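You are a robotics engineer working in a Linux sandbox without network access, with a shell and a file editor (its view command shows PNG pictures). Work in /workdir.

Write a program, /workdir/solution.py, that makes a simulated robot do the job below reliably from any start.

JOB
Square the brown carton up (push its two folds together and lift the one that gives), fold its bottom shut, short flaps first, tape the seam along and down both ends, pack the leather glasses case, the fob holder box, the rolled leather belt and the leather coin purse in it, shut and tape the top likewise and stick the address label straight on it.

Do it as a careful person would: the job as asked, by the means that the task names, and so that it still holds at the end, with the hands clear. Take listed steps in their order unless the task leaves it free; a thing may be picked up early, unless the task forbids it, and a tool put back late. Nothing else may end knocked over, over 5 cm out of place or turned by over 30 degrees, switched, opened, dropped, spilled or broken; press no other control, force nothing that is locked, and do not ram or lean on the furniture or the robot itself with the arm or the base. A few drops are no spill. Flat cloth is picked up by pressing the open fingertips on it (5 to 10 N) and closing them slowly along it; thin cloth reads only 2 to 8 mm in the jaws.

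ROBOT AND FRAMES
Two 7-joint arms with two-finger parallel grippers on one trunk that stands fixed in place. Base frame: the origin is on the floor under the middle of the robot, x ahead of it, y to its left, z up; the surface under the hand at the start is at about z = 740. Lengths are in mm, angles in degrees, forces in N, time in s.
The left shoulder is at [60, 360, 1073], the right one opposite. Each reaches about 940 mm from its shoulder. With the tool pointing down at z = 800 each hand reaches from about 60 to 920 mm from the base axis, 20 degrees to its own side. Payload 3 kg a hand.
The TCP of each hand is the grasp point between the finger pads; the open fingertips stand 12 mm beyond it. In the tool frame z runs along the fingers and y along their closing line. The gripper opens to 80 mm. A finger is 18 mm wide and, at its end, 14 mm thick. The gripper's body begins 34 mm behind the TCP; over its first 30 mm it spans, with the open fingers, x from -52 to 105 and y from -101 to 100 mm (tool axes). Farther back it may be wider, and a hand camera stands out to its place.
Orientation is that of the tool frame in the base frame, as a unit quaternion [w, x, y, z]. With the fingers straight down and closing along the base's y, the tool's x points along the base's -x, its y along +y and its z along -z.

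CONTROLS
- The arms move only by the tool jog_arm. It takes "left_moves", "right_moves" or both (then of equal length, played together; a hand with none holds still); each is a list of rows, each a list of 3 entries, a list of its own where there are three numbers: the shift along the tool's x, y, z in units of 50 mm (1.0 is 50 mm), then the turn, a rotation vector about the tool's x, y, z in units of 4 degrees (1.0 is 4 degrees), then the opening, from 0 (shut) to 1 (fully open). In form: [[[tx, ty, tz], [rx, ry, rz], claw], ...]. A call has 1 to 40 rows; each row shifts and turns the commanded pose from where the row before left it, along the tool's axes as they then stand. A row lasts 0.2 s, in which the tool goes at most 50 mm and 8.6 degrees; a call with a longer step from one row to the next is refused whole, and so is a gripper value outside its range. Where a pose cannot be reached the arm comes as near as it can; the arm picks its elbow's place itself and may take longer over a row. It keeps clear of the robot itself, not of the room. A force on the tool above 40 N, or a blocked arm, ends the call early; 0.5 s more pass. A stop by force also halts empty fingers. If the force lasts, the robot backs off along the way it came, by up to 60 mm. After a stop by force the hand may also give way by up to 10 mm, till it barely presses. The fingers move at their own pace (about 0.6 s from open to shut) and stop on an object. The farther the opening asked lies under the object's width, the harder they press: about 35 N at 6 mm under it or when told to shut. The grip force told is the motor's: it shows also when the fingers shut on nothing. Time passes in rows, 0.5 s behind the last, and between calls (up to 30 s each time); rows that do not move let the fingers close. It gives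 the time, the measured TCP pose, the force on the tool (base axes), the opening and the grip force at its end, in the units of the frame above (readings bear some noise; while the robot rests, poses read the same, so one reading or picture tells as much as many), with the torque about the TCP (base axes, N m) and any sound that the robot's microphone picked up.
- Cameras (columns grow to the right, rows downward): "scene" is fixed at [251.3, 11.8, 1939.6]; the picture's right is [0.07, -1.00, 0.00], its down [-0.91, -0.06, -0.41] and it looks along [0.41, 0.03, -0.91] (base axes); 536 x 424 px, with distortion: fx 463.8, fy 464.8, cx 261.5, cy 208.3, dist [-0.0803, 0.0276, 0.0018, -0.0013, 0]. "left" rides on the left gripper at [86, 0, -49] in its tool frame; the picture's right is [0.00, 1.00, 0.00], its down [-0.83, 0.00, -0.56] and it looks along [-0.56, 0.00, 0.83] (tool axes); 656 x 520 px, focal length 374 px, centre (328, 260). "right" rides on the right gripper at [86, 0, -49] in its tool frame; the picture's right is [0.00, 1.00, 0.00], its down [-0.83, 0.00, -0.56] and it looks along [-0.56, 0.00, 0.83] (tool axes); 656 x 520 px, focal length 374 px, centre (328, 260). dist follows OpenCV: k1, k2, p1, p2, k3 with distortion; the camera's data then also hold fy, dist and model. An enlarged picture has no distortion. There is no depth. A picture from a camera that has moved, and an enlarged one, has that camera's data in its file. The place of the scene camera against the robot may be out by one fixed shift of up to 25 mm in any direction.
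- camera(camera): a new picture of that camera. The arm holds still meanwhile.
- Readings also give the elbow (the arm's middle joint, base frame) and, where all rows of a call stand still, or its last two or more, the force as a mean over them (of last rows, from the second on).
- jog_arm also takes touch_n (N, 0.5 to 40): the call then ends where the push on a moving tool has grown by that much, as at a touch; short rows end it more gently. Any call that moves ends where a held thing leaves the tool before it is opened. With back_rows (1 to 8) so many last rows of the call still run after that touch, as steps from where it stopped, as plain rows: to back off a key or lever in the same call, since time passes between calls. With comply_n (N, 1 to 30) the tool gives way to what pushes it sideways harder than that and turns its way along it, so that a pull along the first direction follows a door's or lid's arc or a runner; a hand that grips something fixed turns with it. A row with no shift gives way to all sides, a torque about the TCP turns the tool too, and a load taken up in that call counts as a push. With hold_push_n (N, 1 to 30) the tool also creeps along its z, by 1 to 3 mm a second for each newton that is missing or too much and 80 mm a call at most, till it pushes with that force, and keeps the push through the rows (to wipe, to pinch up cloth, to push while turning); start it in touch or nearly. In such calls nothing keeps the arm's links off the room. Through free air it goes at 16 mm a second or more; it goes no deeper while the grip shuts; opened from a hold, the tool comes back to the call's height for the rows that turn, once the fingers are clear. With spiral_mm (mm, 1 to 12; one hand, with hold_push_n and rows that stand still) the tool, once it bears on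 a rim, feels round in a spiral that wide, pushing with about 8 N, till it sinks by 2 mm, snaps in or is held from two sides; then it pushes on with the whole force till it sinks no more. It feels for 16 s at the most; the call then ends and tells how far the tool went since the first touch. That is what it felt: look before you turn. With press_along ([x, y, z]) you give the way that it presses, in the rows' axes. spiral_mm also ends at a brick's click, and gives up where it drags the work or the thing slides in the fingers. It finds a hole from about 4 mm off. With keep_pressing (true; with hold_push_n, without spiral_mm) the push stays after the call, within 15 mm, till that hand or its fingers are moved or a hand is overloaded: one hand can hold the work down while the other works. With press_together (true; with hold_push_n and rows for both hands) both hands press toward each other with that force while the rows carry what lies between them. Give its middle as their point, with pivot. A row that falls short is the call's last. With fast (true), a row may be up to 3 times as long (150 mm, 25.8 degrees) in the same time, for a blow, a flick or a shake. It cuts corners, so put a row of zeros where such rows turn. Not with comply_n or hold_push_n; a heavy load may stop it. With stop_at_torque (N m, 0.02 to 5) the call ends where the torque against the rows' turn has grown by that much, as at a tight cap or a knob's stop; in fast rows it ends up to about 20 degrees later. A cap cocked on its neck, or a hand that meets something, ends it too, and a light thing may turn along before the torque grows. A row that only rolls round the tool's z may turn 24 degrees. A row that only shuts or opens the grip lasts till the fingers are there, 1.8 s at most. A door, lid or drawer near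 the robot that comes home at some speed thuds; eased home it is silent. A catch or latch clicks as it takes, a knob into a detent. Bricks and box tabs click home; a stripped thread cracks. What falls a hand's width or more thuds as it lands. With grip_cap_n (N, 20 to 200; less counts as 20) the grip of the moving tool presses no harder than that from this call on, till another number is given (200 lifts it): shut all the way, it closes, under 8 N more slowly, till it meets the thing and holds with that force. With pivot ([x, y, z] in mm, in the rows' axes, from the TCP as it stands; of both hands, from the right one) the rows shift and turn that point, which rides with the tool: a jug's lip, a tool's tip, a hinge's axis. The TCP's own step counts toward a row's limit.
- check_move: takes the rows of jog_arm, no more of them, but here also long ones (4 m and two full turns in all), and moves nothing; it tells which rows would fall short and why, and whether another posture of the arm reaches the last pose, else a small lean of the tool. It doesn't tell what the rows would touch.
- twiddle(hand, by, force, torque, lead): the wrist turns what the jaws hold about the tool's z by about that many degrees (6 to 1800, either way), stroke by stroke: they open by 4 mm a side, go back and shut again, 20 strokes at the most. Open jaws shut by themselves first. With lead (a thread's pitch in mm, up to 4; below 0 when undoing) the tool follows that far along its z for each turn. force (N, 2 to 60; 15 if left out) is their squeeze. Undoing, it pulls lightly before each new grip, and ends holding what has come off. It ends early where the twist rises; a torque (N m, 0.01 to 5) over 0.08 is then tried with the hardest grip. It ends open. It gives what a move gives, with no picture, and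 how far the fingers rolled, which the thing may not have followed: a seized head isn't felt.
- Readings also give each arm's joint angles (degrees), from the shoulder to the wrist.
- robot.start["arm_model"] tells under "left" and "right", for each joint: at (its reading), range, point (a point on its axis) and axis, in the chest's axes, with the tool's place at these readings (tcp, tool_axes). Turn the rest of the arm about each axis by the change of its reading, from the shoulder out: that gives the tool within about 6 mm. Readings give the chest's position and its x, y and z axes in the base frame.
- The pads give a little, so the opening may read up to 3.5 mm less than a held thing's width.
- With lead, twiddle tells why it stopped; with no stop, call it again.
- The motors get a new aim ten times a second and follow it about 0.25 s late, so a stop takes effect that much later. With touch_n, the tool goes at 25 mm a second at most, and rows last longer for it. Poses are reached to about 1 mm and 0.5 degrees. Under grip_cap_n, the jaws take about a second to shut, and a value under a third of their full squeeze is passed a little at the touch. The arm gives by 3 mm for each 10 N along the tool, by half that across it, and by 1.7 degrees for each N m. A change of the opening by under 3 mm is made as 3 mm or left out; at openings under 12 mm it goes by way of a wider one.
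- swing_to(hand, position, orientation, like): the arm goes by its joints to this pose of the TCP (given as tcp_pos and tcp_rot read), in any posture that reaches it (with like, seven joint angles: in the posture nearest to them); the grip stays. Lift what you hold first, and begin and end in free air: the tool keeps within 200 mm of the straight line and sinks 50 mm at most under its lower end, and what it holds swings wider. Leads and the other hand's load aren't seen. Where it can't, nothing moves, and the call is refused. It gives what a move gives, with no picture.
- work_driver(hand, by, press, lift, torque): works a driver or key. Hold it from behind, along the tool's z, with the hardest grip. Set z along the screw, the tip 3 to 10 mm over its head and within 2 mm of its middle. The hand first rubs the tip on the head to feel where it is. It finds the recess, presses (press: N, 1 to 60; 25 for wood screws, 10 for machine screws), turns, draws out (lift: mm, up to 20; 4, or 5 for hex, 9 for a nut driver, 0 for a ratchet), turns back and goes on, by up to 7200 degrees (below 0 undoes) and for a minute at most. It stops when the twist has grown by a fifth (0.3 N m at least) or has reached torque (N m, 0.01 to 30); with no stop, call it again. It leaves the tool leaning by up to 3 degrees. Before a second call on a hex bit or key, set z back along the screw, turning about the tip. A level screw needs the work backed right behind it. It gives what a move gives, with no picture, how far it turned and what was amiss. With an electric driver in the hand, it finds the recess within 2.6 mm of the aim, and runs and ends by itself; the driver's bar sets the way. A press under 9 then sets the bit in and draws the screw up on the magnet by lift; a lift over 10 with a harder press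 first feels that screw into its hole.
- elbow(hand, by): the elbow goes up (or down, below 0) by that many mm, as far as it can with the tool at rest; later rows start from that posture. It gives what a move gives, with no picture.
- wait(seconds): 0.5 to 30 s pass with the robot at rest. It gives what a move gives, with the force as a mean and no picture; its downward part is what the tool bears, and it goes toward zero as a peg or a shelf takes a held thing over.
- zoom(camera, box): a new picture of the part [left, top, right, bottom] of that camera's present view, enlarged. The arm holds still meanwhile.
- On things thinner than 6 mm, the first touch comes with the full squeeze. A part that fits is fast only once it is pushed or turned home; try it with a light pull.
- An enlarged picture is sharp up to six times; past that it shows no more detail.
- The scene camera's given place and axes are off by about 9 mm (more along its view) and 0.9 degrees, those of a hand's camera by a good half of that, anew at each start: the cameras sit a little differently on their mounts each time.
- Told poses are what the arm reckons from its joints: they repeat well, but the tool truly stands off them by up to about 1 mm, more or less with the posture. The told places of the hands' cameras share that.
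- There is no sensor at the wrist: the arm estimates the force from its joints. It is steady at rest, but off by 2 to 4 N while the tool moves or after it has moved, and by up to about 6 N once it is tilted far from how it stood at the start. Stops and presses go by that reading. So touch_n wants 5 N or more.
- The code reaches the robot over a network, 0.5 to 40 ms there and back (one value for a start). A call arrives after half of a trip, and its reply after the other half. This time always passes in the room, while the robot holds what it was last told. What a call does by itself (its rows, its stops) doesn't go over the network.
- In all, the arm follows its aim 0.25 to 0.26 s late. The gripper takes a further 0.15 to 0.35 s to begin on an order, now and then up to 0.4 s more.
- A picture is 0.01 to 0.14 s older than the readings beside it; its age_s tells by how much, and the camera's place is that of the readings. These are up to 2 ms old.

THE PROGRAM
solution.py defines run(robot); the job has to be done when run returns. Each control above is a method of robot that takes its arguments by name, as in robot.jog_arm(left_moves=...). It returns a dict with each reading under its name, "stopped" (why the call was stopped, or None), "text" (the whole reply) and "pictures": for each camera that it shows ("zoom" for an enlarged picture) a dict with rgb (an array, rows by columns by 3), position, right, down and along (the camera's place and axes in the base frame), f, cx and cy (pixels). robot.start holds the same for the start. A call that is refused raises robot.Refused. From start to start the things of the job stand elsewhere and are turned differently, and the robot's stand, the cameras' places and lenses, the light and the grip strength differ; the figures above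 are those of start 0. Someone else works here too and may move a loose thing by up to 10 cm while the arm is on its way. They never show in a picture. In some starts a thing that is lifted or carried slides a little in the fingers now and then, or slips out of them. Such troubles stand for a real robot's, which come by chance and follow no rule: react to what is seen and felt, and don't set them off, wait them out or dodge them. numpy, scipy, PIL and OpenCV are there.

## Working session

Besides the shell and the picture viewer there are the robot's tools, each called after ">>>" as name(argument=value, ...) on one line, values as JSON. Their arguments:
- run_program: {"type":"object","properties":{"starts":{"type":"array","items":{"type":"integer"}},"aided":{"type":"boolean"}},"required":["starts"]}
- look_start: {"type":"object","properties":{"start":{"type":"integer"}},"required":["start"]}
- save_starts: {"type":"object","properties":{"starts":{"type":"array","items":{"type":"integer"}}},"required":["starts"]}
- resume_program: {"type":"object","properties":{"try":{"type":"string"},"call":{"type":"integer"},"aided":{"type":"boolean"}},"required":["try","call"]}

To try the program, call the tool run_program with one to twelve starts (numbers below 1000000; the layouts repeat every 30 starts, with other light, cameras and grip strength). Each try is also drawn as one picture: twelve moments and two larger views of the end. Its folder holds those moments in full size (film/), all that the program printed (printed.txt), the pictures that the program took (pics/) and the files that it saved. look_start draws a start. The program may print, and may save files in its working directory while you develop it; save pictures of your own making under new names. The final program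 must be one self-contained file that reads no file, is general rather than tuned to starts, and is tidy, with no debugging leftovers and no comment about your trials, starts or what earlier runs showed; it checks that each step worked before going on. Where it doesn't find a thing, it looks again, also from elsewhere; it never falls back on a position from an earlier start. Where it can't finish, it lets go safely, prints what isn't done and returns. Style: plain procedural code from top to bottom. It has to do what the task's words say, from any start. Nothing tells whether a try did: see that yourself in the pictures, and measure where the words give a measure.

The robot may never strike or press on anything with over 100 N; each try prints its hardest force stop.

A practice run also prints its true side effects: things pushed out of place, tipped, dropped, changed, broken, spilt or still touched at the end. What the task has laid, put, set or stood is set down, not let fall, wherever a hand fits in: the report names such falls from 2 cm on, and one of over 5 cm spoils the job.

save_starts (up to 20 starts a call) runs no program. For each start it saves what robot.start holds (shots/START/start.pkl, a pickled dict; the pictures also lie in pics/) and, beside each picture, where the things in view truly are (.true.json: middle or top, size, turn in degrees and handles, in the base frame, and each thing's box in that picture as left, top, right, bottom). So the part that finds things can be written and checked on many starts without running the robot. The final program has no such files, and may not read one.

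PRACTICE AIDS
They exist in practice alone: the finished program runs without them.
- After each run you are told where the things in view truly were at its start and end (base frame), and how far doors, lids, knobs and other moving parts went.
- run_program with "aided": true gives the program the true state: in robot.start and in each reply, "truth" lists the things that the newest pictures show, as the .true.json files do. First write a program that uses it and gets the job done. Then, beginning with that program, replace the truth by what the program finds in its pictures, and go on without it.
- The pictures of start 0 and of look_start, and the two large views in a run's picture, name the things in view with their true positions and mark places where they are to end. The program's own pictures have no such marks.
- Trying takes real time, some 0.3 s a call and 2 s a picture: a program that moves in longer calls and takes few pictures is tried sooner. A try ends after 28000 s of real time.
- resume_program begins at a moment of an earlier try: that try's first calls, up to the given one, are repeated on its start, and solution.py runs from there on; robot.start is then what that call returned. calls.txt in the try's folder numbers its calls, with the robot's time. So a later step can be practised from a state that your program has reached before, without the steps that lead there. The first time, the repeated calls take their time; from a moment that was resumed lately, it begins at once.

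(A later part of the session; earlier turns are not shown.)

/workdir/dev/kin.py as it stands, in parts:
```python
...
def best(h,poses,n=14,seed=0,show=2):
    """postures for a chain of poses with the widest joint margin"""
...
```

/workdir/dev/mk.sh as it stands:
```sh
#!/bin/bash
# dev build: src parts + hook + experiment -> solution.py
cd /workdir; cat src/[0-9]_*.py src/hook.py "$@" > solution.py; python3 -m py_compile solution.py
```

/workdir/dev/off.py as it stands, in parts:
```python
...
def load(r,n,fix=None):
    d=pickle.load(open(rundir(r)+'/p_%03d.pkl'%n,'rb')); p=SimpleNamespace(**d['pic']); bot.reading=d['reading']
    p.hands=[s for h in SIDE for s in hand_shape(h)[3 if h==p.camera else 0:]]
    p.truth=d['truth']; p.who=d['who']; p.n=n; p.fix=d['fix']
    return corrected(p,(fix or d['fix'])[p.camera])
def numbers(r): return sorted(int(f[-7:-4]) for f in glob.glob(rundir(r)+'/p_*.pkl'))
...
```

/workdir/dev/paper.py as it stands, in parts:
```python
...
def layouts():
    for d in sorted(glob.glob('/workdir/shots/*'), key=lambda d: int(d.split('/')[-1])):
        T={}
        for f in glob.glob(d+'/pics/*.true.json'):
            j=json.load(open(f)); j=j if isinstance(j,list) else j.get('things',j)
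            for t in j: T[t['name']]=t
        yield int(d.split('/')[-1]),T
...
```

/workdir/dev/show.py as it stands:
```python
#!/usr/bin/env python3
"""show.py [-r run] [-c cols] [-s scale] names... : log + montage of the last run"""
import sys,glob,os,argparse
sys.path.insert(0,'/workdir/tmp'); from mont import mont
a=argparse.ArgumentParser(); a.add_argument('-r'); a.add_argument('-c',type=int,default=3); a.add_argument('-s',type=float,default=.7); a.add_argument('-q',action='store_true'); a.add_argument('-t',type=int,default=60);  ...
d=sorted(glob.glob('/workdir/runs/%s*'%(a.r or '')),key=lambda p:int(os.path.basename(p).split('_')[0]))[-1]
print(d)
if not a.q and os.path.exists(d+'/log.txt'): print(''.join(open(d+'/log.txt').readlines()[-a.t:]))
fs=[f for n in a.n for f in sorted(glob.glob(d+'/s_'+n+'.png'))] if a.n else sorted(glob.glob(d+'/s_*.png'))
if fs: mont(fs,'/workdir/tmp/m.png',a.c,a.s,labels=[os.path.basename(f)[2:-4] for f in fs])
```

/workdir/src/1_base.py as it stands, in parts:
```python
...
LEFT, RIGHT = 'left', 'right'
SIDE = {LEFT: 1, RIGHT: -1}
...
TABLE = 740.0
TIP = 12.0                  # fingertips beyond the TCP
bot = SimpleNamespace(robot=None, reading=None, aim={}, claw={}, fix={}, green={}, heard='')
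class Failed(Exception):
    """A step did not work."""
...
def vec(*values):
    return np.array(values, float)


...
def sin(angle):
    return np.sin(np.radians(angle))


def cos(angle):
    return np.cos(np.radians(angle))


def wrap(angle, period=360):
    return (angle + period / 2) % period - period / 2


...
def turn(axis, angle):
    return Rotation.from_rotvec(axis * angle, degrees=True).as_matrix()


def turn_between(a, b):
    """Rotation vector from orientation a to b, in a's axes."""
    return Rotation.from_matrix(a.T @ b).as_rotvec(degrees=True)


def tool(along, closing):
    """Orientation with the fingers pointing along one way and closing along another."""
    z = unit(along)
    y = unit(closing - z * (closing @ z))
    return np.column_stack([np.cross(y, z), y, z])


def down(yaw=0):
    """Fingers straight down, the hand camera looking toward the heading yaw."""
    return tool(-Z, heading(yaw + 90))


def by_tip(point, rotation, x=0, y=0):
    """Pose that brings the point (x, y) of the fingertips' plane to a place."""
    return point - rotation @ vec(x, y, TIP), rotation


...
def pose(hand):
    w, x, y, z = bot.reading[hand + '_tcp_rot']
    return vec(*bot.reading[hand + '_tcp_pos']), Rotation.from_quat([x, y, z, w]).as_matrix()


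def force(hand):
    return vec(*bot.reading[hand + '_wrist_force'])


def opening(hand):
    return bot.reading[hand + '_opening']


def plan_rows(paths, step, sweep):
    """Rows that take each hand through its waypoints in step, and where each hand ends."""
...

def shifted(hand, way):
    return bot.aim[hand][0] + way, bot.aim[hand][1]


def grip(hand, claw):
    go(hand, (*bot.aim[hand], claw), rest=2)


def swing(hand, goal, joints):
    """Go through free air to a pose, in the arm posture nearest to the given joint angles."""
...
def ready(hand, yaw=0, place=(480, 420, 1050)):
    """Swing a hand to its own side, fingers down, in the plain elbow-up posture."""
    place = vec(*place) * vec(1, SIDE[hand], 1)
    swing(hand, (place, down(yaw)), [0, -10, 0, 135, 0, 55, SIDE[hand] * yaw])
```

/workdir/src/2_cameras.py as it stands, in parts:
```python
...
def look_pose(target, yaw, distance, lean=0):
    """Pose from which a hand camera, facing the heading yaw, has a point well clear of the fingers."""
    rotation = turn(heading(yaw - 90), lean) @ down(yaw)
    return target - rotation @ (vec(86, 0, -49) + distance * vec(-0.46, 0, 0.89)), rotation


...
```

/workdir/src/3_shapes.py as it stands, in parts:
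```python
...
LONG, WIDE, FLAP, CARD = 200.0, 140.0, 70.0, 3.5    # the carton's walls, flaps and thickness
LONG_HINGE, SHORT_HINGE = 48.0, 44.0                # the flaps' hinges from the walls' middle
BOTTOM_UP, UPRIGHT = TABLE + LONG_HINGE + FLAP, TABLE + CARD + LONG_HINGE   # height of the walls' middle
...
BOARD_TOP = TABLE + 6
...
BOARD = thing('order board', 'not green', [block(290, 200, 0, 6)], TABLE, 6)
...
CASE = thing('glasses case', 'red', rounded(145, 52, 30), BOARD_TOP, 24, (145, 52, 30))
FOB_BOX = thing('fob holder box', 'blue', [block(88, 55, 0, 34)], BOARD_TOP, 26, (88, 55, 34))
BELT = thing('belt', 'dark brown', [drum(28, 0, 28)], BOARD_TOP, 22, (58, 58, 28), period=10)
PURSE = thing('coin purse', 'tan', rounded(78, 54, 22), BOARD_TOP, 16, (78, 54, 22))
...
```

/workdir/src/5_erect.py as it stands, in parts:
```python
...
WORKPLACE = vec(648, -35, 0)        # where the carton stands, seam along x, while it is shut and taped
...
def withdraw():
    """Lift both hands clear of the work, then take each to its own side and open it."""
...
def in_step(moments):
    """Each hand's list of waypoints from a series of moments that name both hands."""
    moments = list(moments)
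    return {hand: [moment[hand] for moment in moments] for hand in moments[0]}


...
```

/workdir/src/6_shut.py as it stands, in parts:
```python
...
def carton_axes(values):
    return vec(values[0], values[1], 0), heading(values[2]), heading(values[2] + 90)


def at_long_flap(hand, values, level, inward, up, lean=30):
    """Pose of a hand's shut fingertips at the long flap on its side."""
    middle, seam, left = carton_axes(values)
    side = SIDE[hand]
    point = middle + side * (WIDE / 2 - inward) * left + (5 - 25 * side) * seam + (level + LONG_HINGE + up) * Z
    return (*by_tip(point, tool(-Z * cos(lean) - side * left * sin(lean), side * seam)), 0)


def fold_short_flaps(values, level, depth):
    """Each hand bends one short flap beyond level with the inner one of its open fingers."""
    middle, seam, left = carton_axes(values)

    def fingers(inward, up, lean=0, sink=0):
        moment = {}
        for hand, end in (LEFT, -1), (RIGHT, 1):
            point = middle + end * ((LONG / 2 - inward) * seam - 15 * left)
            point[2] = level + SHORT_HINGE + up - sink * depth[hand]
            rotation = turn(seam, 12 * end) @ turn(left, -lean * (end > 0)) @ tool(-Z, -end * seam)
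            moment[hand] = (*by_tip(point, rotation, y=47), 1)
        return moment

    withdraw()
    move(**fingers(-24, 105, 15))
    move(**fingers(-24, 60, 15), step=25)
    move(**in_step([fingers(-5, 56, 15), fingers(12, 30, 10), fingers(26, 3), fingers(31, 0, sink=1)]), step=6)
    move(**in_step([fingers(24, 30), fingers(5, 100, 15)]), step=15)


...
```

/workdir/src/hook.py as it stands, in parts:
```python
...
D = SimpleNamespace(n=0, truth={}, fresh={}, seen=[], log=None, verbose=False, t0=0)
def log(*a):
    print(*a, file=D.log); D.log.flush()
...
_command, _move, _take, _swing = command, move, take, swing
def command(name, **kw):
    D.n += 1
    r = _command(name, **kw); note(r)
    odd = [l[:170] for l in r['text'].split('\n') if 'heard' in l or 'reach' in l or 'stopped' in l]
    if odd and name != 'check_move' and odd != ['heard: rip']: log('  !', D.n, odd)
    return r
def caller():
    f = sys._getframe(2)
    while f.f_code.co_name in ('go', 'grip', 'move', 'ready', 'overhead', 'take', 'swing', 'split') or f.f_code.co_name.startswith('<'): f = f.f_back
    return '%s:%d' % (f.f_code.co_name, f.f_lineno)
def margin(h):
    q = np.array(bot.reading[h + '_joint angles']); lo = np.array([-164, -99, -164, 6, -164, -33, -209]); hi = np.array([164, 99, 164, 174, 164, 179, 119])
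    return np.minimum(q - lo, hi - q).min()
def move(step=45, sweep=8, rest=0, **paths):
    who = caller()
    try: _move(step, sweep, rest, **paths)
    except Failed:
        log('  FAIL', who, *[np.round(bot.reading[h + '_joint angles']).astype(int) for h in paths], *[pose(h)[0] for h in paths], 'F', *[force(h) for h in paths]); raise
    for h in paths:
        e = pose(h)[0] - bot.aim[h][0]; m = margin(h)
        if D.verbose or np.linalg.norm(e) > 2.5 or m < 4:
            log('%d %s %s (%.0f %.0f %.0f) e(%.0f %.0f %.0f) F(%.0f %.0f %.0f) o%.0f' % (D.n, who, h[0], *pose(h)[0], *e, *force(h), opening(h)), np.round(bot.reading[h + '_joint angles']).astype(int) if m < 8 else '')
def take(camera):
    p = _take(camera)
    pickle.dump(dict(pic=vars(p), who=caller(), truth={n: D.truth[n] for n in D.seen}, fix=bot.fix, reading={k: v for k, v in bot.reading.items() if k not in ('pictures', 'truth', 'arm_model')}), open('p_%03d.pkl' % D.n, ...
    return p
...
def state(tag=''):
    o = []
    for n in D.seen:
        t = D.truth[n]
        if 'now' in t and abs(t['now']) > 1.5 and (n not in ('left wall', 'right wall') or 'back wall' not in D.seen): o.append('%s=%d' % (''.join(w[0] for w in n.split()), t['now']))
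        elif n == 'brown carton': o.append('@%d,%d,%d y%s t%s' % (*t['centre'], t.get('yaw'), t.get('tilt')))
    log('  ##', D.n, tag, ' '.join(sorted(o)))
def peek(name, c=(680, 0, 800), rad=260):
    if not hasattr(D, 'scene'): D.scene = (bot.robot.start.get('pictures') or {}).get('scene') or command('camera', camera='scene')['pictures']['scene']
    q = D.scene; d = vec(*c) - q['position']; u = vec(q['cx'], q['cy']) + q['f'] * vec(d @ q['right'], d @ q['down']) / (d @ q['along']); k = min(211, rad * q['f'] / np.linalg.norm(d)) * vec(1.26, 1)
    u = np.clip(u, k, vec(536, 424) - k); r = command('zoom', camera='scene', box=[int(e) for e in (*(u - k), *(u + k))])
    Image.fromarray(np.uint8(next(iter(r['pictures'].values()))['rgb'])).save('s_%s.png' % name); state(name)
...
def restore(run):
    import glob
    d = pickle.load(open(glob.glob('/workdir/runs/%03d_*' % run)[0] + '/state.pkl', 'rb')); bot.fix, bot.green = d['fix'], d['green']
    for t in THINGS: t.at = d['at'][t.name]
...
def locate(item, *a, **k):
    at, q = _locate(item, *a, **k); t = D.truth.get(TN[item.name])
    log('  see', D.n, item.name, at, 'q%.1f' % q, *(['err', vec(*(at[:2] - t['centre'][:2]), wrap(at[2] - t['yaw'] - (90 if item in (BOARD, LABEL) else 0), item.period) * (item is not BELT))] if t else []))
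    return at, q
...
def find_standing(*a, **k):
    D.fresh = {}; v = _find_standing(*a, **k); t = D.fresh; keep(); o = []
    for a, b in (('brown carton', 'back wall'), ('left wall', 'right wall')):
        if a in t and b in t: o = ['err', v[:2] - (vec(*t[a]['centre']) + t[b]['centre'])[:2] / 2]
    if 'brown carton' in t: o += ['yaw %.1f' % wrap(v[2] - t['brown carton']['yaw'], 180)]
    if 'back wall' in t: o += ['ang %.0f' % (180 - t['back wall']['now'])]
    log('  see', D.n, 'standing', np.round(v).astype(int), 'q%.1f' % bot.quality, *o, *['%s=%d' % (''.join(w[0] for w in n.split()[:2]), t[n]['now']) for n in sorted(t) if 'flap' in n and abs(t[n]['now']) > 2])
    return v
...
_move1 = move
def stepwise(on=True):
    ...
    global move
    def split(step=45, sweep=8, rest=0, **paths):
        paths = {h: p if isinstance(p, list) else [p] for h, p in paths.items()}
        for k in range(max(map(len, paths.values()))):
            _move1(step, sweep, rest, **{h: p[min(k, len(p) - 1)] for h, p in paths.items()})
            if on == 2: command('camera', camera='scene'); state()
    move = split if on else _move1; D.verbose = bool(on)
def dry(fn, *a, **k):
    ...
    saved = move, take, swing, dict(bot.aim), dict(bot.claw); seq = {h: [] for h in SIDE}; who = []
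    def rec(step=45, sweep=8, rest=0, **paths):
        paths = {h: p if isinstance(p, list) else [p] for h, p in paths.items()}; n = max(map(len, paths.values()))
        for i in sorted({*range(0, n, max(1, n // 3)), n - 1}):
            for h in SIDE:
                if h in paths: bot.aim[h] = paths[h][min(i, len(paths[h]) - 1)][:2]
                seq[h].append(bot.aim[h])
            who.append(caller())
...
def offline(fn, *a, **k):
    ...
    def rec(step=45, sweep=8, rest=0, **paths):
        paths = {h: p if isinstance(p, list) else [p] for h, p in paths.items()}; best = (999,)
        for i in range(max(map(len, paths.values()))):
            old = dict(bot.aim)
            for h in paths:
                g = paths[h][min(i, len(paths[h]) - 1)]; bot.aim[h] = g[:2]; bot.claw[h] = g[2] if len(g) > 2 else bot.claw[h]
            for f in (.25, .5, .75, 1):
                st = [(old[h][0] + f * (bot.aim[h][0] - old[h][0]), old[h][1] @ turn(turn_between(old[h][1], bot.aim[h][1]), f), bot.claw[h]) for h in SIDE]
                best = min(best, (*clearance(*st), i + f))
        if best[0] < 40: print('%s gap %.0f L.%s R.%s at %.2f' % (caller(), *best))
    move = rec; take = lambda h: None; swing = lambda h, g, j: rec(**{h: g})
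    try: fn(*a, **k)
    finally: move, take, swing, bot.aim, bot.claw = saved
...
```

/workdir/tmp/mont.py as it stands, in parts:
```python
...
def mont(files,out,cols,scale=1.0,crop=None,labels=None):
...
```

```bash
cd /workdir; tail -25 runs/041_start27/solution.py; tail -30 runs/041_start27/log.txt | cut -c1-120; cat dev/kin.py | head -60
```

```text
        if 'tape' in n and n!='red tape gun': log('   ',S.truth[n])
def fp(e,M,s,z,roll,lean,gap):
    w=np.cross(Z,s); zt=-e*w
    R=rot(s,e*lean)@rot(w,roll)@frame(zt,np.cross(zt,-Z))
    tip=M+Z*z+e*w*(73.5+gap+9*sind(lean))
    return tip-R@V(0,0,12),R,1
def main():
    swing(R_,V(640,-260,1050),rot(Z,150)@DOWN,[10,10,1,115,0,50,-140])
    peek('0',rad=330)
    M,s,w=box_truth(); T=911
    go(R_,M+s*105+Z*945,frame(-Z,-w),1); snap('right','far'); 
    move(right=(V(600,-300,1050),rot(Z,90)@DOWN))
    move(left=[(V(560,300,1050),DOWN,1),(M-s*130+Z*960,frame(-Z,w),1)]); snap('left','near'); 
    go(L,V(600,350,1050),DOWN)
    def both(z,roll,lean,gap,M=M,s=s): return dict(left=fp(1,M,s,z,roll,lean,gap),right=fp(-1,M,s,z,roll,lean,gap))
    b=both(950,0,22,70)
    swing(L,*b['left'][:2],[-3,55,15,80,52,75,-130]); swing(R_,*b['right'][:2],[1,36,19,115,105,43,-150])
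    move(**both(852,0,22,25),tag='pre'); move(**both(852,0,22,-5),step=4,tag='sq',hold=2); peek('1',rad=330)
    M1=V(670,0,0); s1=rot(Z,-10)@X
    move(**both(930,0,0,-5,M1,s1),step=15,turn=4,tag='up'); peek('2',rad=330)
    for a in (60,120,180): move(**both(930,a,0,-5,M1,s1),turn=6,tag='r%d'%a)
    peek('3',rad=330); joints()
    move(**both(860,180,22,-5,M1,s1),step=15,turn=4,tag='dn'); snap('scene'); state()
    move(**both(800,180,22,-5,M1,s1),step=8,tag='dn',hold=2); peek('4',rad=330)
    move(**both(800,180,22,25,M1,s1),step=6); move(**both(950,180,22,70,M1,s1)); peek('5',rad=330)
1 swing r [   8.    8.    2.  112.   -0.   60. -140.] 
  ## 3 0 @702,84,859 y158.0 t90 bbf=89 bw=90 fbf=88 lbf=89 rbf=89
10 swing l [ -14.   55.   25.   69.   43.   88. -120.] 
11 swing r [  -8.   16.   21.  128.  102.   48. -143.] 
12 pre l (718 122 857) e(0 -0 1|0) F(-0 -1 2) o80
12 pre r (634 -87 857) e(0 -0 1|0) F(3 -2 3) o80
13 sq l (708 100 857) e(2 5 0|0) F(3 7 0) o80
13 sq r (644 -64 856) e(-0 -5 -1|0) F(-1 -9 2) o80
  ## 14 1 @703,85,859 y158.0 t90 bbf=89 bw=90 fbf=88 lbf=89 rbf=89
15 up l (686 85 929) e(2 5 -1|0) F(1 8 0) o80
15 up r (657 -84 929) e(1 -5 -1|0) F(0 -9 -1) o80
  ## 16 2 @679,72,919 y170.0 t90 bbf=89 bw=90 fbf=88 lbf=89 rbf=89
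17 r60 l (686 85 929) e(2 5 -1|0) F(3 8 -1) o80
17 r60 r (656 -84 929) e(-0 -5 -1|1) F(1 -10 3) o80
18 r120 l (686 85 928) e(2 6 -2|0) F(3 8 -0) o80
18 r120 r (657 -84 929) e(1 -5 -1|0) F(1 -10 2) o80
19 r180 l (685 85 928) e(1 6 -2|0) F(2 8 3) o80
19 r180 r (657 -84 930) e(1 -5 -0|0) F(2 -8 2) o80
  ## 20 3 @687,71,938 y-10.0 t90 bbf=88 bw=90 fbf=88 lbf=89 rbf=89
  q [-13  50  24  91  73  81  44] [-15  38  27 112  96  68  29]
21 dn l (685 84 864) e(1 3 0|0) F(1 3 2) o80
21 dn r (656 -84 864) e(-0 -2 -0|0) F(0 -3 3) o80
  ## 22  @686,72,792 y-10.0 t91 bbf=88 btf=5 bw=90 fbf=88 ftf=5
23 dn l (685 87 804) e(1 5 -0|0) F(2 6 1) o80
23 dn r (656 -86 803) e(1 -5 -1|0) F(2 -8 3) o80
  ## 24 4 @685,71,792 y-10.0 t91 bbf=88 bw=90 fbf=88 lbf=89 rbf=89
  ## 27 5 @685,71,793 y-10.0 t91 bbf=88 bw=90 fbf=88
import numpy as np, pickle
from scipy.spatial.transform import Rotation as Rot
from scipy.optimize import least_squares
_s=pickle.load(open('/workdir/shots/0/start.pkl','rb')); AM=_s['arm_model']; CH=np.array([0,0,1072.9])
def _rod(a,t):
    K=np.array([[0,-a[2],a[1]],[a[2],0,-a[0]],[-a[1],a[0],0]]); return np.eye(3)+np.sin(t)*K+(1-np.cos(t))*K@K
def fk(h,q,full=False):
    m=AM[h]; R=np.eye(3); t=np.zeros(3); pts=[]; axs=[]
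    for i in range(7):
        a=np.array(m['axis'][i]); a=a/np.linalg.norm(a); p=np.array(m['point'][i])
        pts.append(R@p+t+CH); axs.append(R@a)
        Ri=_rod(a,np.radians(q[i]-m['at'][i])); t=R@(p-Ri@p)+t; R=R@Ri
    P=R@np.array(m['tcp'])+t+CH; T=R@np.array(m['tool_axes']).T
    return (P,T,np.array(pts),np.array(axs)) if full else (P,T)
LO=np.array([r[0] for r in AM['right']['range']]); HI=np.array([r[1] for r in AM['right']['range']])
HOME=np.array([15,-5,5,126,0,59,20.])
def ik(h,p,R,q0=HOME,it=60,w0=.03):
    q=np.array(q0,float); mid=(LO+HI)/2
    for k in range(it):
        P,T,pts,axs=fk(h,q,True)
        e=np.r_[(p-P)/300,Rot.from_matrix(R@T.T).as_rotvec()]
        J=np.vstack([np.cross(axs,P-pts).T/300,axs.T])
        u=(q-mid)/((HI-LO)/2); g=-np.sign(u)*np.abs(u)**7
        Ji=J.T@np.linalg.inv(J@J.T+2e-3*np.eye(6))
        N=np.eye(7)-np.linalg.pinv(J)@J
        d=Ji@e+(N@g)*(w0*10 if k<it-8 else 0)
        d*=min(1,.3/max(1e-9,np.abs(d).max()))
        q=np.clip(q+np.degrees(d),LO,HI)
    P,T=fk(h,q)
    return q,np.linalg.norm(p-P)+5*np.degrees(np.linalg.norm(Rot.from_matrix(R@T.T).as_rotvec()))
def margin(q):
    m=np.minimum(q-LO,HI-q); m[3]=min(HI[3]-q[3],q[3]-27); return m.min()
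def path(h,poses,q0=HOME,verbose=True):
    q=np.array(q0,float); p0,R0=fk(h,q); out=[]
    for p,R in poses:
        p=np.array(p,float); rv=Rot.from_matrix(R0.T@R).as_rotvec(); n=int(max(1,np.linalg.norm(p-p0)/50,np.linalg.norm(rv)/.2)); worst=0; mm=99
        for i in range(1,n+1):
            q,e=ik(h,p0+(p-p0)*i/n,R0@Rot.from_rotvec(rv*i/n).as_matrix(),q,it=14); worst=max(worst,e); mm=min(mm,margin(q))
        p0,R0=p,R; out.append((q,worst,mm))
        if verbose:
            pts=fk(h,q,True)[2]
            print(h[0],np.round(p).astype(int),'q',np.round(q).astype(int),'err %.0f marg %.0f'%(worst,mm),'elb',np.round(pts[3]).astype(int),'wr',np.round(pts[5]).astype(int))
    return out
def best(h,poses,n=14,seed=0,show=2):
    """postures for a chain of poses with the widest joint margin"""
    rs=np.random.RandomState(seed); res=[]; s=1 if h=='right' else -1
    for k in range(n):
        q0=HOME*np.array([s,1,s,1,1,1,1])+rs.randn(7)*np.array([35,20,35,15,50,25,90])
        q,e=ik(h,np.array(poses[0][0],float),poses[0][1],np.clip(q0,LO+5,HI-5),it=50)
        if e>2: continue
        if any(np.abs(q-r[2]).max()<25 for r in res): continue
        o=path(h,poses,q,False)
        res.append((max(x[1] for x in o),min(x[2] for x in o),q,o[-1][0]))
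    res.sort(key=lambda r:(r[0]>3,-r[1],r[0]))
    for r in res[:show]:
        pts=fk(h,r[2],True)[2]
        print(' ',h[0],'err %.0f marg %.0f'%r[:2],np.round(r[2]).astype(int),'->',np.round(r[3]).astype(int),'elb',np.round(pts[3]).astype(int))
    if not res: print(' ',h[0],'none')
    return res
def sols(h,p,R,n=60,seed=0):
```

```bash
cd /workdir; cat > tmp/p3.py <<'E'
exec(open('/workdir/dev/paper.py').read())
for k,T in layouts():
    print(k,*['%s(%d,%d,%d)'%(n.split()[-1],*T[n]['centre'][:2],wrap(T[n]['yaw'],180)) for n in ('order board','leather glasses case','fob holder box','rolled leather belt','leather coin purse') if n in T])
print([ (n,T[n]['size']) for n in T if 'carton' not in n and 'size' in T[n]])
E
python3 tmp/p3.py; grep -n "leather\|dn\|g l" runs/044*/log.txt | cut -c1-200
```

```text
0 case(831,333,85) box(736,336,-88) belt(642,389,-62) purse(642,289,-4)
1 board(738,329,-84) case(832,339,-87) box(738,329,-80) belt(638,369,-54) purse(651,270,4)
2 board(730,346,89) case(825,345,86) box(730,346,-87) belt(636,398,-61) purse(637,298,-3)
3 board(732,326,87) case(827,321,84) box(732,326,-89) belt(639,380,-63) purse(637,280,-5)
4 case(825,335,87) box(730,335,-86) belt(635,385,-60) purse(638,285,-2)
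5 case(825,335,87) box(730,335,-86) belt(635,385,-60) purse(638,285,-2)
6 board(740,345,89) case(835,342,86) box(740,345,-87) belt(646,397,-61) purse(647,297,-3)
7 case(829,329,-89) box(734,322,-82) belt(636,365,-56) purse(646,265,2)
8 board(718,310,-89) case(813,312,88) box(718,310,-85) belt(623,359,-59) purse(627,259,-1)
9 case(836,332,-88) box(742,323,-81) belt(642,364,-55) purse(655,265,3)
10 board(736,343,-88) case(831,347,89) box(736,343,-84) belt(639,390,-58) purse(647,290,0)
11 board(730,335,-90) case(825,335,87) box(730,335,-86) belt(635,385,-60) purse(638,285,-2)
12 board(727,327,-88) case(822,331,89) box(727,327,-84) belt(630,373,-58) purse(637,273,0)
13 case(807,315,89) box(712,312,-84) belt(616,360,-58) purse(622,260,0)
14 board(736,329,89) case(831,327,86) box(736,329,-87) belt(642,382,-61) purse(643,282,-3)
15 board(734,336,-90) case(829,335,87) box(734,336,-86) belt(639,386,-60) purse(641,286,-2)
16 board(730,335,-90) case(825,335,87) box(730,335,-86) belt(635,385,-60) purse(638,285,-2)
17 board(730,347,-89) case(825,349,88) box(730,347,-85) belt(634,395,-59) purse(639,295,-1)
18 board(734,325,-82) case(828,339,-85) box(734,325,-78) belt(633,361,-52) purse(650,263,6)
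19 board(739,346,-90) case(834,346,87) box(739,346,-86) belt(644,395,-60) purse(647,295,-2)
20 board(726,321,88) case(820,317,85) box(726,321,-88) belt(632,374,-62) purse(632,274,-4)
21 board(731,341,-90) case(826,341,87) box(731,341,-86) belt(636,390,-60) purse(639,290,-2)
22 board(736,332,-90) case(831,332,87) box(736,332,-86) belt(641,383,-60) purse(644,282,-2)
23 case(824,335,-87) box(729,325,-80) belt(630,365,-54) purse(643,266,4)
24 case(832,328,89) box(737,325,-84) belt(641,372,-58) purse(647,273,0)
25 board(743,324,-84) case(837,335,-87) box(743,324,-80) belt(643,364,-54) purse(657,265,4)
26 board(735,332,87) case(830,328,84) box(735,332,-89) belt(642,386,-63) purse(641,286,-5)
27 board(730,335,-90) case(825,335,87) box(730,335,-86) belt(635,385,-60) purse(638,285,-2)
28 board(730,335,-90) case(825,335,87) box(730,335,-86) belt(635,385,-60) purse(638,285,-2)
29 board(730,335,-90) case(825,335,87) box(730,335,-86) belt(635,385,-60) purse(638,285,-2)
[('leather glasses case', [145.0, 52.0, 30.0]), ('fob holder box', [88.0, 55.0, 34.0]), ('rolled leather belt', [58.0, 58.0, 28.0]), ('leather coin purse', [78.0, 54.0, 22.0]), ('address label', [76.0, 114.0, 0.0]), ('red tape gun', [307.0, 125.0, 58.0]), ('order board', [200.0, 290.0, 6.0])]
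4:4 swing l [ -2.   2.   8. 124.  -0.  54. -94.] 
22:20 g l (825 336 778) e(-0 1 0|0) F(1 2 1) o52
24:{'name': 'leather glasses case', 'centre': [825.0, 336.0, 961.0], 'size': [145.0, 52.0, 30.0], 'yaw': -93.0, 'tilt': 0, 'foot_top_z': [946.0, 976.0]}
25:25 dn60 l (682 -2 860) e(1 1 0|0) F(0 -1 -1) o52
27:27 dn40 l (682 -3 841) e(1 1 1|0) F(1 1 0) o52
29:29 dn25 l (682 -2 826) e(0 1 1|0) F(0 0 1) o52
31:31 dn15 l (682 -3 818) e(1 1 3|0) F(1 1 6) o52
33:33 dn5 l (682 -3 811) e(1 0 6|0) F(-0 -0 9) o52
35:{'name': 'leather glasses case', 'centre': [684.0, -4.0, 794.0], 'size': [145.0, 52.0, 30.0], 'yaw': -11.0, 'tilt': 1, 'foot_top_z': [778.0, 810.0]}
36:{'name': 'leather glasses case', 'centre': [683.0, -8.0, 763.0], 'size': [145.0, 52.0, 30.0], 'yaw': -11.0, 'tilt': 1, 'foot_top_z': [748.0, 779.0]}
```

```bash
cd /workdir; python3 - <<'E'
s=open('src/1_base.py').read()
a=s.index('def move('); b=s.index('def shifted')
s=s[:a]+'''def move(left=None, right=None, step=45, sweep=8, rest=0, **options):
    """Take the hands through a waypoint, or a list of them, at step mm and sweep degrees a row.

    Gives False where a touch that was asked for (touch_n) ended the way early."""
    paths = {hand: path if isinstance(path, list) else [path]
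             for hand, path in ((LEFT, left), (RIGHT, right)) if path is not None}
    rows, ends = plan_rows(paths, step, sweep)
    for hand in paths:
        rows[hand] += [[[0, 0, 0], [0, 0, 0], float(ends[hand][2])]] * rest
        bot.claw[hand] = ends[hand][2]
    for first in range(0, max(map(len, rows.values())), 40):
        reply = command('jog_arm', **{hand + '_moves': rows[hand][first:first + 40] for hand in paths}, **options)
        if reply['stopped'] or 'out of reach' in reply['text']:
            for hand in paths:
                bot.aim[hand] = pose(hand)
            if 'touch_n' in options and 'touch' in (reply['stopped'] or ''):
                return False
            raise Failed(reply['stopped'] or 'a pose was out of reach')
    for hand in paths:
        bot.aim[hand] = ends[hand][:2]
    return True


def go(hand, path, **pace):
    return move(**{hand: path}, **pace)


'''+s[b:]
s=s.replace('''def grip(hand, claw):
    go(hand, (*bot.aim[hand], claw), rest=2)''','''def grip(hand, claw, **options):
    go(hand, (*bot.aim[hand], claw), rest=2, **options)''')
open('src/1_base.py','w').write(s)

s=open('src/hook.py').read()
a=s.index('def move(step'); b=s.index('def take(camera)')
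s=s[:a]+'''def hands(left, right): return {h: p if isinstance(p, list) else [p] for h, p in ((LEFT, left), (RIGHT, right)) if p is not None}
def move(left=None, right=None, **pace):
    who = caller(); paths = hands(left, right)
    try: done = _move(left, right, **pace)
    except Failed:
        log('  FAIL', who, *[np.round(bot.reading[h + '_joint angles']).astype(int) for h in paths], *[pose(h)[0] for h in paths], 'F', *[force(h) for h in paths]); raise
    for h in paths:
        e = pose(h)[0] - bot.aim[h][0]; m = margin(h)
        if D.verbose or np.linalg.norm(e) > 2.5 or m < 4 or not done:
            log('%d %s %s (%.0f %.0f %.0f) e(%.0f %.0f %.0f) F(%.0f %.0f %.0f) o%.0f' % (D.n, who, h[0], *pose(h)[0], *e, *force(h), opening(h)), np.round(bot.reading[h + '_joint angles']).astype(int) if m < 8 else '')
    return done
'''+s[b:]
s=s.replace('''    def split(step=45, sweep=8, rest=0, **paths):
        paths = {h: p if isinstance(p, list) else [p] for h, p in paths.items()}
        for k in range(max(map(len, paths.values()))):
            _move1(step, sweep, rest, **{h: p[min(k, len(p) - 1)] for h, p in paths.items()})
            if on == 2: command('camera', camera='scene'); state()
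''','''    def split(left=None, right=None, **pace):
        paths = hands(left, right)
        for k in range(max(map(len, paths.values()))):
            if not _move1(**{h: p[min(k, len(p) - 1)] for h, p in paths.items()}, **pace): return False
            if on == 2: command('camera', camera='scene'); state()
        return True
''')
s=s.replace('''    def rec(step=45, sweep=8, rest=0, **paths):
        paths = {h: p if isinstance(p, list) else [p] for h, p in paths.items()};''','''    def rec(left=None, right=None, **pace):
        paths = hands(left, right);''')
s=s.replace("""        if best[0] < 40: print('%s gap %.0f L.%s R.%s at %.2f' % (caller(), *best))
""","""        if best[0] < 40: print('%s gap %.0f L.%s R.%s at %.2f' % (caller(), *best))
        return True
""")
s=s.replace("if odd and name != 'check_move' and odd != ['heard: rip']:","if odd and name != 'check_move':")
open('src/hook.py','w').write(s)

s=open('src/6_shut.py').read()
a=s.index('def at_long_flap'); b=s.index('def fold_short_flaps')
s=s[:a]+s[b:]
open('src/6_shut.py','w').write(s)
E
cat > src/7_pack.py <<'E'
# ---------------------------------------------------------------- turning the carton over and packing it

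def turn_over(values):
    """Hold the long walls between the open fingertips of both hands and roll the carton upright."""
    start = vec(*values[:3])
    between, goal = vec(WORKPLACE[0], -3, 0), vec(*WORKPLACE)

    def hands(at, height, gap, roll=0, lean=14):
        middle, seam, left = carton_axes(at)
        moment = {}
        for hand, side in SIDE.items():
            rotation = turn(seam, side * lean) @ turn(left, roll) @ tool(-side * left, side * seam)
            point = middle + height * Z + side * (WIDE / 2 + CARD + gap + 9 * sin(lean)) * left
            moment[hand] = (*by_tip(point, rotation), 1)
        return moment

    low, squeeze = BOTTOM_UP - 20, -7
    ready(RIGHT)
    swing(LEFT, hands(start, 960, 60)[LEFT], [-3, 55, 15, 80, 52, 75, -130])
    swing(RIGHT, hands(start, 960, 60)[RIGHT], [1, 36, 19, 115, 105, 43, -150])
    move(**hands(start, 888, 15))
    move(**in_step([hands(start, 888, squeeze), hands(start, 896, squeeze), hands(between, 896, squeeze),
                    hands(between, 888, squeeze), hands(between, 888, 6)]), step=6)
    move(**hands(between, low, 6), step=15)
    move(**hands(between, low, squeeze), step=4, rest=1)
    move(**in_step([hands(between, low + 40, squeeze), hands(between, 925, squeeze, lean=0)]), step=15, sweep=4)
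    move(**in_step(hands(between, 925, squeeze, roll, 0) for roll in (60, 120, 180)), sweep=6)
    move(**in_step([hands(goal, 880, squeeze, 180, 0), hands(goal, UPRIGHT + 50, squeeze, 180)]), step=12, sweep=4)
    move(**hands(goal, UPRIGHT + 19, squeeze, 180), step=5, rest=1)
    move(**hands(goal, UPRIGHT + 19, 12, 180), step=6)
    move(**hands(goal, 980, 40, 180))
    return vec(*goal, 90, 0, 0, 0, 0)


def at_long_flaps(values, inward, up, lean):
    """Poses of both hands' shut fingertips, each at the long flap on its side."""
    middle, seam, left = carton_axes(values)
    moment = {}
    for hand, side in SIDE.items():
        point = middle + side * ((WIDE / 2 - inward) * left - 20 * seam) + (UPRIGHT + LONG_HINGE + up) * Z
        moment[hand] = (*by_tip(point, tool(-Z * cos(lean) - side * left * sin(lean), side * seam)), 0)
    return moment


def spread_flaps(values):
    """Bend both long top flaps far out, so that they stay out of the hand's way."""
    def tips(fold):
        radius = np.interp(-fold, [0, 90, 125], [55, 48, 42])
        return at_long_flaps(values, radius * sin(fold) + 9 * cos(fold), radius * cos(fold) - 4 * sin(fold), 20)

    withdraw()
    move(**at_long_flaps(values, 22, 110, 20))
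    move(**at_long_flaps(values, 22, 55, 20), step=12)
    move(**in_step(map(tips, (0, -30, -60, -90, -110, -122))), step=6)
    move(**in_step([at_long_flaps(values, -35, 35, 20), at_long_flaps(values, -35, 130, 20)]), step=15)


def raise_flaps(values):
    """Bend both spread flaps up and beyond, so that they spring back to upright."""
    def tips(fold):
        return at_long_flaps(values, 54 * sin(fold) - 11 * cos(fold), 54 * cos(fold) + 8 * sin(fold), 30)

    withdraw()
    move(**in_step([at_long_flaps(values, -92, 100, 30), at_long_flaps(values, -90, 12, 30)]), step=25)
    move(**in_step(map(tips, (-70, -45, -20, 5, 25, 45))), step=6)
    move(**in_step([tips(10), at_long_flaps(values, -45, 60, 30), at_long_flaps(values, -45, 130, 30)]), step=12)


GRIP_DEPTH = 12             # how far the fingertips reach down an item's sides
CARRY = 945                 # the TCP's height at which a held item clears the spread flaps


def over_item(item, height):
    """The hand's pose with its fingertips at a height over an item's top, closing across its width."""
    yaw = -45 if item.period < 180 else wrap(item.at[2] + 70, 180) - 70
    return by_tip(vec(*item.at[:2], item.level + item.size[2] + height), down(yaw))


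def pick_item(item):
    x, y, _ = BOARD.at
    go(LEFT, (*look_pose(vec(x, y, BOARD_TOP), 0, 340), 1), rest=1)
    item.at, quality = locate(item, [take(LEFT)], (x - 200, x + 200, y - 200, y + 200))
    go(LEFT, over_item(item, 90), rest=1)
    x, y, _ = item.at
    item.at, quality = locate(item, [take(LEFT)], (x - 120, x + 120, y - 120, y + 120))
    go(LEFT, over_item(item, 20))
    go(LEFT, over_item(item, -GRIP_DEPTH), step=6, touch_n=10)
    grip(LEFT, 0, grip_cap_n=22)
    if abs(opening(LEFT) - item.size[1]) > 6:
        raise Failed(f'the {item.name} was missed')
    go(LEFT, shifted(LEFT, 50 * Z), step=15)


def lower_item(item, values, along, floor):
    """Take the held item down into the carton as far as the hand fits, and let go of it there."""
    middle, seam, _ = carton_axes(values)
    rotation = down(values[2] - 180 * (along < 0))      # the camera has room only toward the middle

    def at(height):
        return middle + along * seam + height * Z, rotation

    place, held = bot.aim[LEFT]
    half_way = held @ turn(turn_between(held, rotation), 0.5)
    go(LEFT, [(vec(min(place[0], 760), place[1] - 30, CARRY), half_way), at(CARRY)], step=30)
    take(LEFT)
    lowest = max(floor + item.size[2] - GRIP_DEPTH + TIP - 1, 805)
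    go(LEFT, at(lowest + 30), step=15)
    go(LEFT, at(lowest), step=5, rest=1)
    grip(LEFT, (item.size[1] + 9) / 80)
    go(LEFT, at(CARRY), step=15)
    take(LEFT)


def pack(values):
    floor = TABLE + 2 * CARD + 1
    for item, along, below in (CASE, -7, 0), (FOB_BOX, -45, 30), (BELT, 38, 30), (PURSE, 42, 58):
        pick_item(item)
        lower_item(item, values, along, floor + below)


E
cat > dev/x3.py <<'E'
def main():
    restore(68); D.verbose=True
    v=vec(657,-36,2,90,90,90,90,90)
    withdraw(); ready(LEFT)
    v=turn_over(v); peek('flipped')
    v=find_standing(UPRIGHT,v)
    spread_flaps(v); v=find_standing(UPRIGHT,vec(*v[:4],-60,0,-60,0))
    ready(RIGHT); ready(LEFT)
    pack(v); peek('packed')
    v=find_standing(UPRIGHT,v)
    raise_flaps(v); v=find_standing(UPRIGHT,vec(*v[:4],0,0,0,0))
E
dev/mk.sh dev/x3.py; grep -n "" runs/068_start4/calls.txt | sed -n '220,226p' | cut -c1-100
```

```text
220:220 363.1 s jog_arm
221:221 366.0 s jog_arm
222:222 368.3 s swing_to
223:223 371.9 s swing_to
224:224 371.9 s camera
225:225 372.0 s camera
226:226 374.6 s swing_to
```

>>> resume_program(try="068_start4", call=221, aided=true)

```text
start 4: the program ran to its end; ended at 474 s after 56 calls; force stops 0; side effects: order fob is still touched; picture: runs/070_start4/film.png
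truly, at the start (base frame, mm): brown carton middle [712.0, 93.0, 742.0], turned -81.0 degrees; leather glasses case middle [825.0, 335.0, 761.0], turned -93.0 degrees; brown carton inside top [670.0, 86.0, 813.0], turned -81.0 degrees; fob holder box middle [730.0, 335.0, 763.0], turned -86.0 degrees; rolled leather belt middle [635.0, 385.0, 760.0], turned 120.0 degrees; leather coin purse middle [638.0, 285.0, 757.0], turned -2.0 degrees; address label middle [773.0, -411.0, 815.0], turned -112.0 degrees; brown carton back bottom flap middle [650.0, -58.0, 751.0], turned to 0.0 degrees (shut 90.0, open 0.0); brown carton right bottom flap middle [659.0, -88.0, 744.0], turned to -0.0 degrees (shut 90.0, open 0.0); brown carton back wall middle [733.0, -46.0, 751.0], turned to 178.0 degrees (shut 90.0, open 0.0); red tape gun middle [725.0, -253.0, 769.0], turned 3.0 degrees; brown carton front bottom flap middle [629.0, 80.0, 742.0], turned to 0.0 degrees (shut 90.0, open 0.0); brown carton left bottom flap middle [628.0, 110.0, 748.0], turned to 0.0 degrees (shut 90.0, open 0.0); brown carton back top flap middle [816.0, -33.0, 751.0], turned to 0.0 degrees (shut 90.0, open 0.0); brown carton left wall middle [707.0, 122.0, 748.0], turned to 2.0 degrees (shut 90.0, open 0.0)
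truly, at the end (base frame, mm): brown carton middle [649.0, 37.0, 790.0], turned 0.0 degrees; leather glasses case middle [644.0, -38.0, 762.0], turned 180.0 degrees; fob holder box middle [790.0, 292.0, 763.0], turned -87.0 degrees; rolled leather belt middle [636.0, 385.0, 760.0], turned 120.0 degrees; leather coin purse middle [639.0, 285.0, 757.0], turned -2.0 degrees; address label middle [773.0, -411.0, 815.0], turned -112.0 degrees; order board middle [731.0, 335.0, 743.0], turned -90.0 degrees; brown carton front top flap middle [649.0, 66.0, 858.0], turned to -56.6 degrees (shut 90.0, open 0.0); yellow duster middle [941.0, 534.0, 750.0], its own corners [[1082.0, 457.0, 741.0], [1017.0, 642.0, 741.0], [838.0, 636.0, 743.0], [831.0, 459.0, 741.0]], 58% lying open; brown carton front bottom flap middle [650.0, 1.0, 742.0], turned to 90.2 degrees (shut 90.0, open 0.0); brown carton right wall middle [752.0, -35.0, 790.0], turned to 89.9 degrees (shut 90.0, open 0.0); brown carton right bottom flap middle [716.0, -35.0, 746.0], turned to 89.9 degrees (shut 90.0, open 0.0); brown carton right top flap middle [753.0, -34.0, 870.0], turned to -1.3 degrees (shut 90.0, open 0.0); brown carton back top flap middle [650.0, -136.0, 858.0], turned to -55.6 degrees (shut 90.0, open 0.0); brown carton left bottom flap middle [584.0, -36.0, 746.0], turned to 89.9 degrees (shut 90.0, open 0.0); brown carton left wall middle [548.0, -36.0, 790.0], turned to 89.9 degrees (shut 90.0, open 0.0)
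truly, parts that move: brown carton back bottom flap turns from 90 (shut) to 0 (open) degrees: 0 at the start, 0 to 90.3 on the way, 90.2 at the end; brown carton right bottom flap turns from 90 (shut) to 0 (open) degrees: -0 at the start, -0 to 89.9 on the way, 89.9 at the end; brown carton back wall turns from 90 (shut) to 0 (open) degrees: 178 at the start, 90.1 to 178 on the way, 90.1 at the end; brown carton front bottom flap turns from 90 (shut) to 0 (open) degrees: 0 at the start, 0 to 90.3 on the way, 90.2 at the end; brown carton left bottom flap turns from 90 (shut) to 0 (open) degrees: 0 at the start, 0 to 89.9 on the way, 89.9 at the end; brown carton back top flap turns from 90 (shut) to 0 (open) degrees: 0 at the start, -110.8 to 0.5 on the way, -55.6 at the end; brown carton left wall turns from 90 (shut) to 0 (open) degrees: 2 at the start, 2 to 89.9 on the way, 89.9 at the end; brown carton right wall turns from 90 (shut) to 0 (open) degrees: 89.8 at the start, 89.8 to 89.9 on the way, 89.9 at the end
```

```bash
cd /workdir; python3 dev/show.py -t 120 -s .8| cut -c1-150
```

```text
/workdir/runs/070_start4
1 withdraw:506 l (643 240 1060) e(0 0 0) F(1 -1 0) o80 
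1 withdraw:506 r (637 -275 1060) e(0 0 0) F(-1 2 -0) o80 
6 turn_over:919 l (653 66 890) e(-0 0 -0) F(1 -2 -1) o80 
6 turn_over:919 r (661 -138 891) e(1 0 -0) F(4 2 2) o80 
7 turn_over:920 l (648 90 891) e(-0 0 0) F(-0 0 -1) o80 
7 turn_over:920 r (648 -97 892) e(0 -1 1) F(4 4 2) o80 
8 turn_over:922 l (648 90 842) e(-0 -0 1) F(-1 -0 1) o80 
8 turn_over:922 r (648 -96 841) e(0 0 0) F(2 4 3) o80 
9 turn_over:923 l (650 84 842) e(2 7 1) F(-1 11 2) o80 
9 turn_over:923 r (650 -90 841) e(2 -7 0) F(2 -7 3) o80 
10 turn_over:924 l (650 83 924) e(2 7 -1) F(0 11 -2) o80 
10 turn_over:924 r (650 -88 924) e(2 -7 -1) F(4 -9 1) o80 
11 turn_over:925 l (650 82 924) e(2 7 -1) F(1 11 -1) o80 
11 turn_over:925 r (650 -89 924) e(2 -7 -1) F(3 -7 1) o80 
12 turn_over:926 l (650 52 843) e(2 7 -1) F(0 12 2) o80 
12 turn_over:926 r (650 -122 844) e(2 -7 -0) F(2 -8 2) o80 
13 turn_over:927 l (650 52 815) e(2 6 2) F(0 11 7) o80 
13 turn_over:927 r (650 -123 814) e(2 -8 1) F(1 -9 5) o80 
14 turn_over:928 l (648 65 813) e(0 0 -0) F(1 -1 2) o80 
14 turn_over:928 r (649 -134 814) e(1 0 0) F(1 3 2) o80 
15 turn_over:929 l (648 93 983) e(-0 0 0) F(-0 -0 1) o80 
15 turn_over:929 r (648 -162 983) e(-0 0 0) F(4 4 2) o80 
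  ## 17 flipped @649,37,790 y0.0 t90 bbf=90 bw=90 fbf=90
18 withdraw:506 l (648 240 1060) e(-0 -0 0) F(-1 -2 0) o80 
18 withdraw:506 r (648 -240 1060) e(-0 0 0) F(2 5 1) o80 
  see 22 standing [649 -36   0  90   4   1   2   1] q1.6 err [ 0.1 -0.8] yaw 0.3 ang 90 bb=90 fb=90 lb=89
23 withdraw:506 l (602 240 1116) e(-0 0 0) F(0 -0 -1) o80 
23 withdraw:506 r (603 -240 1117) e(0 0 1) F(0 0 -2) o80 
24 spread_flaps:950 l (629 15 960) e(0 -1 -0) F(-0 1 -1) o0 
24 spread_flaps:950 r (670 -88 961) e(0 0 1) F(-0 0 0) o0 
25 spread_flaps:951 l (629 16 906) e(0 0 0) F(1 0 2) o0 
25 spread_flaps:951 r (670 -87 906) e(0 0 0) F(1 0 1) o0 
26 spread_flaps:952 l (629 82 835) e(1 3 3) F(-2 6 7) o0 
26 spread_flaps:952 r (670 -154 835) e(1 -3 4) F(-1 -3 8) o0 
27 spread_flaps:953 l (629 75 981) e(0 1 -0) F(2 0 -1) o0 
27 spread_flaps:953 r (670 -146 981) e(0 -1 0) F(2 0 0) o0 
28 withdraw:506 l (628 242 1060) e(-0 2 0) F(0 -2 -2) o80 
28 withdraw:506 r (660 -241 1060) e(-0 -1 0) F(1 2 2) o80 
  see 32 standing [649 -36   0  90 -57   1 -58   0] q1.6 err [-0.2 -0.2] yaw 0.4 ang 90 bb=90 bt=-55 fb=90 ft=-56
35 pick_item:979 l (660 334 999) e(0 -1 -0) F(0 0 -2) o80 
  see 36 glasses case [829.4 334.4  86.8] q1.0 err [ 4.4 -0.6 -0.2]
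37 pick_item:981 l (830 334 878) e(0 -0 0) F(0 1 1) o80 
  see 38 glasses case [825.2 334.1  87.6] q1.0 err [ 0.2 -0.9  0.6]
39 pick_item:984 l (825 334 808) e(-0 -0 0) F(1 2 -1) o80 
40 pick_item:985 l (825 334 777) e(-0 0 1) F(2 2 2) o80 
41 pick_item:986 l (825 334 777) e(-0 -0 1) F(2 2 1) o52 
42 pick_item:989 l (826 334 826) e(0 -0 0) F(-0 2 -2) o52 
43 lower_item:1002 l (642 -36 945) e(0 0 0) F(1 1 -1) o52 
45 lower_item:1005 l (642 -36 835) e(0 -1 0) F(0 2 -1) o52 
46 lower_item:1006 l (643 -38 811) e(1 -2 6) F(-0 1 11) o52 
47 lower_item:1007 l (643 -38 814) e(1 -2 9) F(1 1 2) o62 
48 lower_item:1008 l (642 -36 945) e(-0 0 0) F(1 2 -1) o62 
50 pick_item:979 l (659 335 1000) e(-1 -0 1) F(1 -0 -1) o80 
  see 51 fob holder box [733.8 334.7 -85.9] q1.3 err [ 3.8 -0.3  0.1]
52 pick_item:981 l (734 335 882) e(0 0 0) F(-0 1 1) o80 
  see 53 fob holder box [730.6 333.7 -86.1] q1.5 err [ 0.6 -1.3 -0.1]
54 pick_item:984 l (730 334 812) e(-0 0 0) F(0 1 0) o80 
  ! 55 ["stopped in row 6 (left hand): the force on the tool changed by as much as was asked; the commanded pose now lies on the row's line, as far al
  FAIL pick_item:985 [-11  45  14  97 -16  40 -75] [731.7 333.4 792.4] F [-0.5  1.5  0.6]
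FAILED stopped in row 6 (left hand): the force on the tool changed by as much as was asked; the commanded pose now lies on the row's line, as far alon
  ## 56 fail @649,37,790 y0.0 t90 btf=-55 fbf=90 ftf=-56 lbf=89 rbf=89 rw=89
real s 105 robot s 474 calls 56
```

```bash
cd /workdir; tail -2 runs/070_start4/log.txt | head -1 | cut -c1-400; grep FAILED runs/070_start4/log.txt; cat > tmp/v4.py <<'E'
exec(open('/workdir/dev/off.py').read())
print(numbers(70))
mont([Image.fromarray(load(70,n).rgb) for n in (36,38,44,49,51,53)],'tmp/m.png',3,.75)
E
python3 tmp/v4.py
```

```text
  ## 56 fail @649,37,790 y0.0 t90 btf=-55 fbf=90 ftf=-56 lbf=89 rbf=89 rw=89
FAILED stopped in row 6 (left hand): the force on the tool changed by as much as was asked; the commanded pose now lies on the row's line, as far along as the tool got
[21, 22, 31, 32, 36, 38, 44, 49, 51, 53]
```

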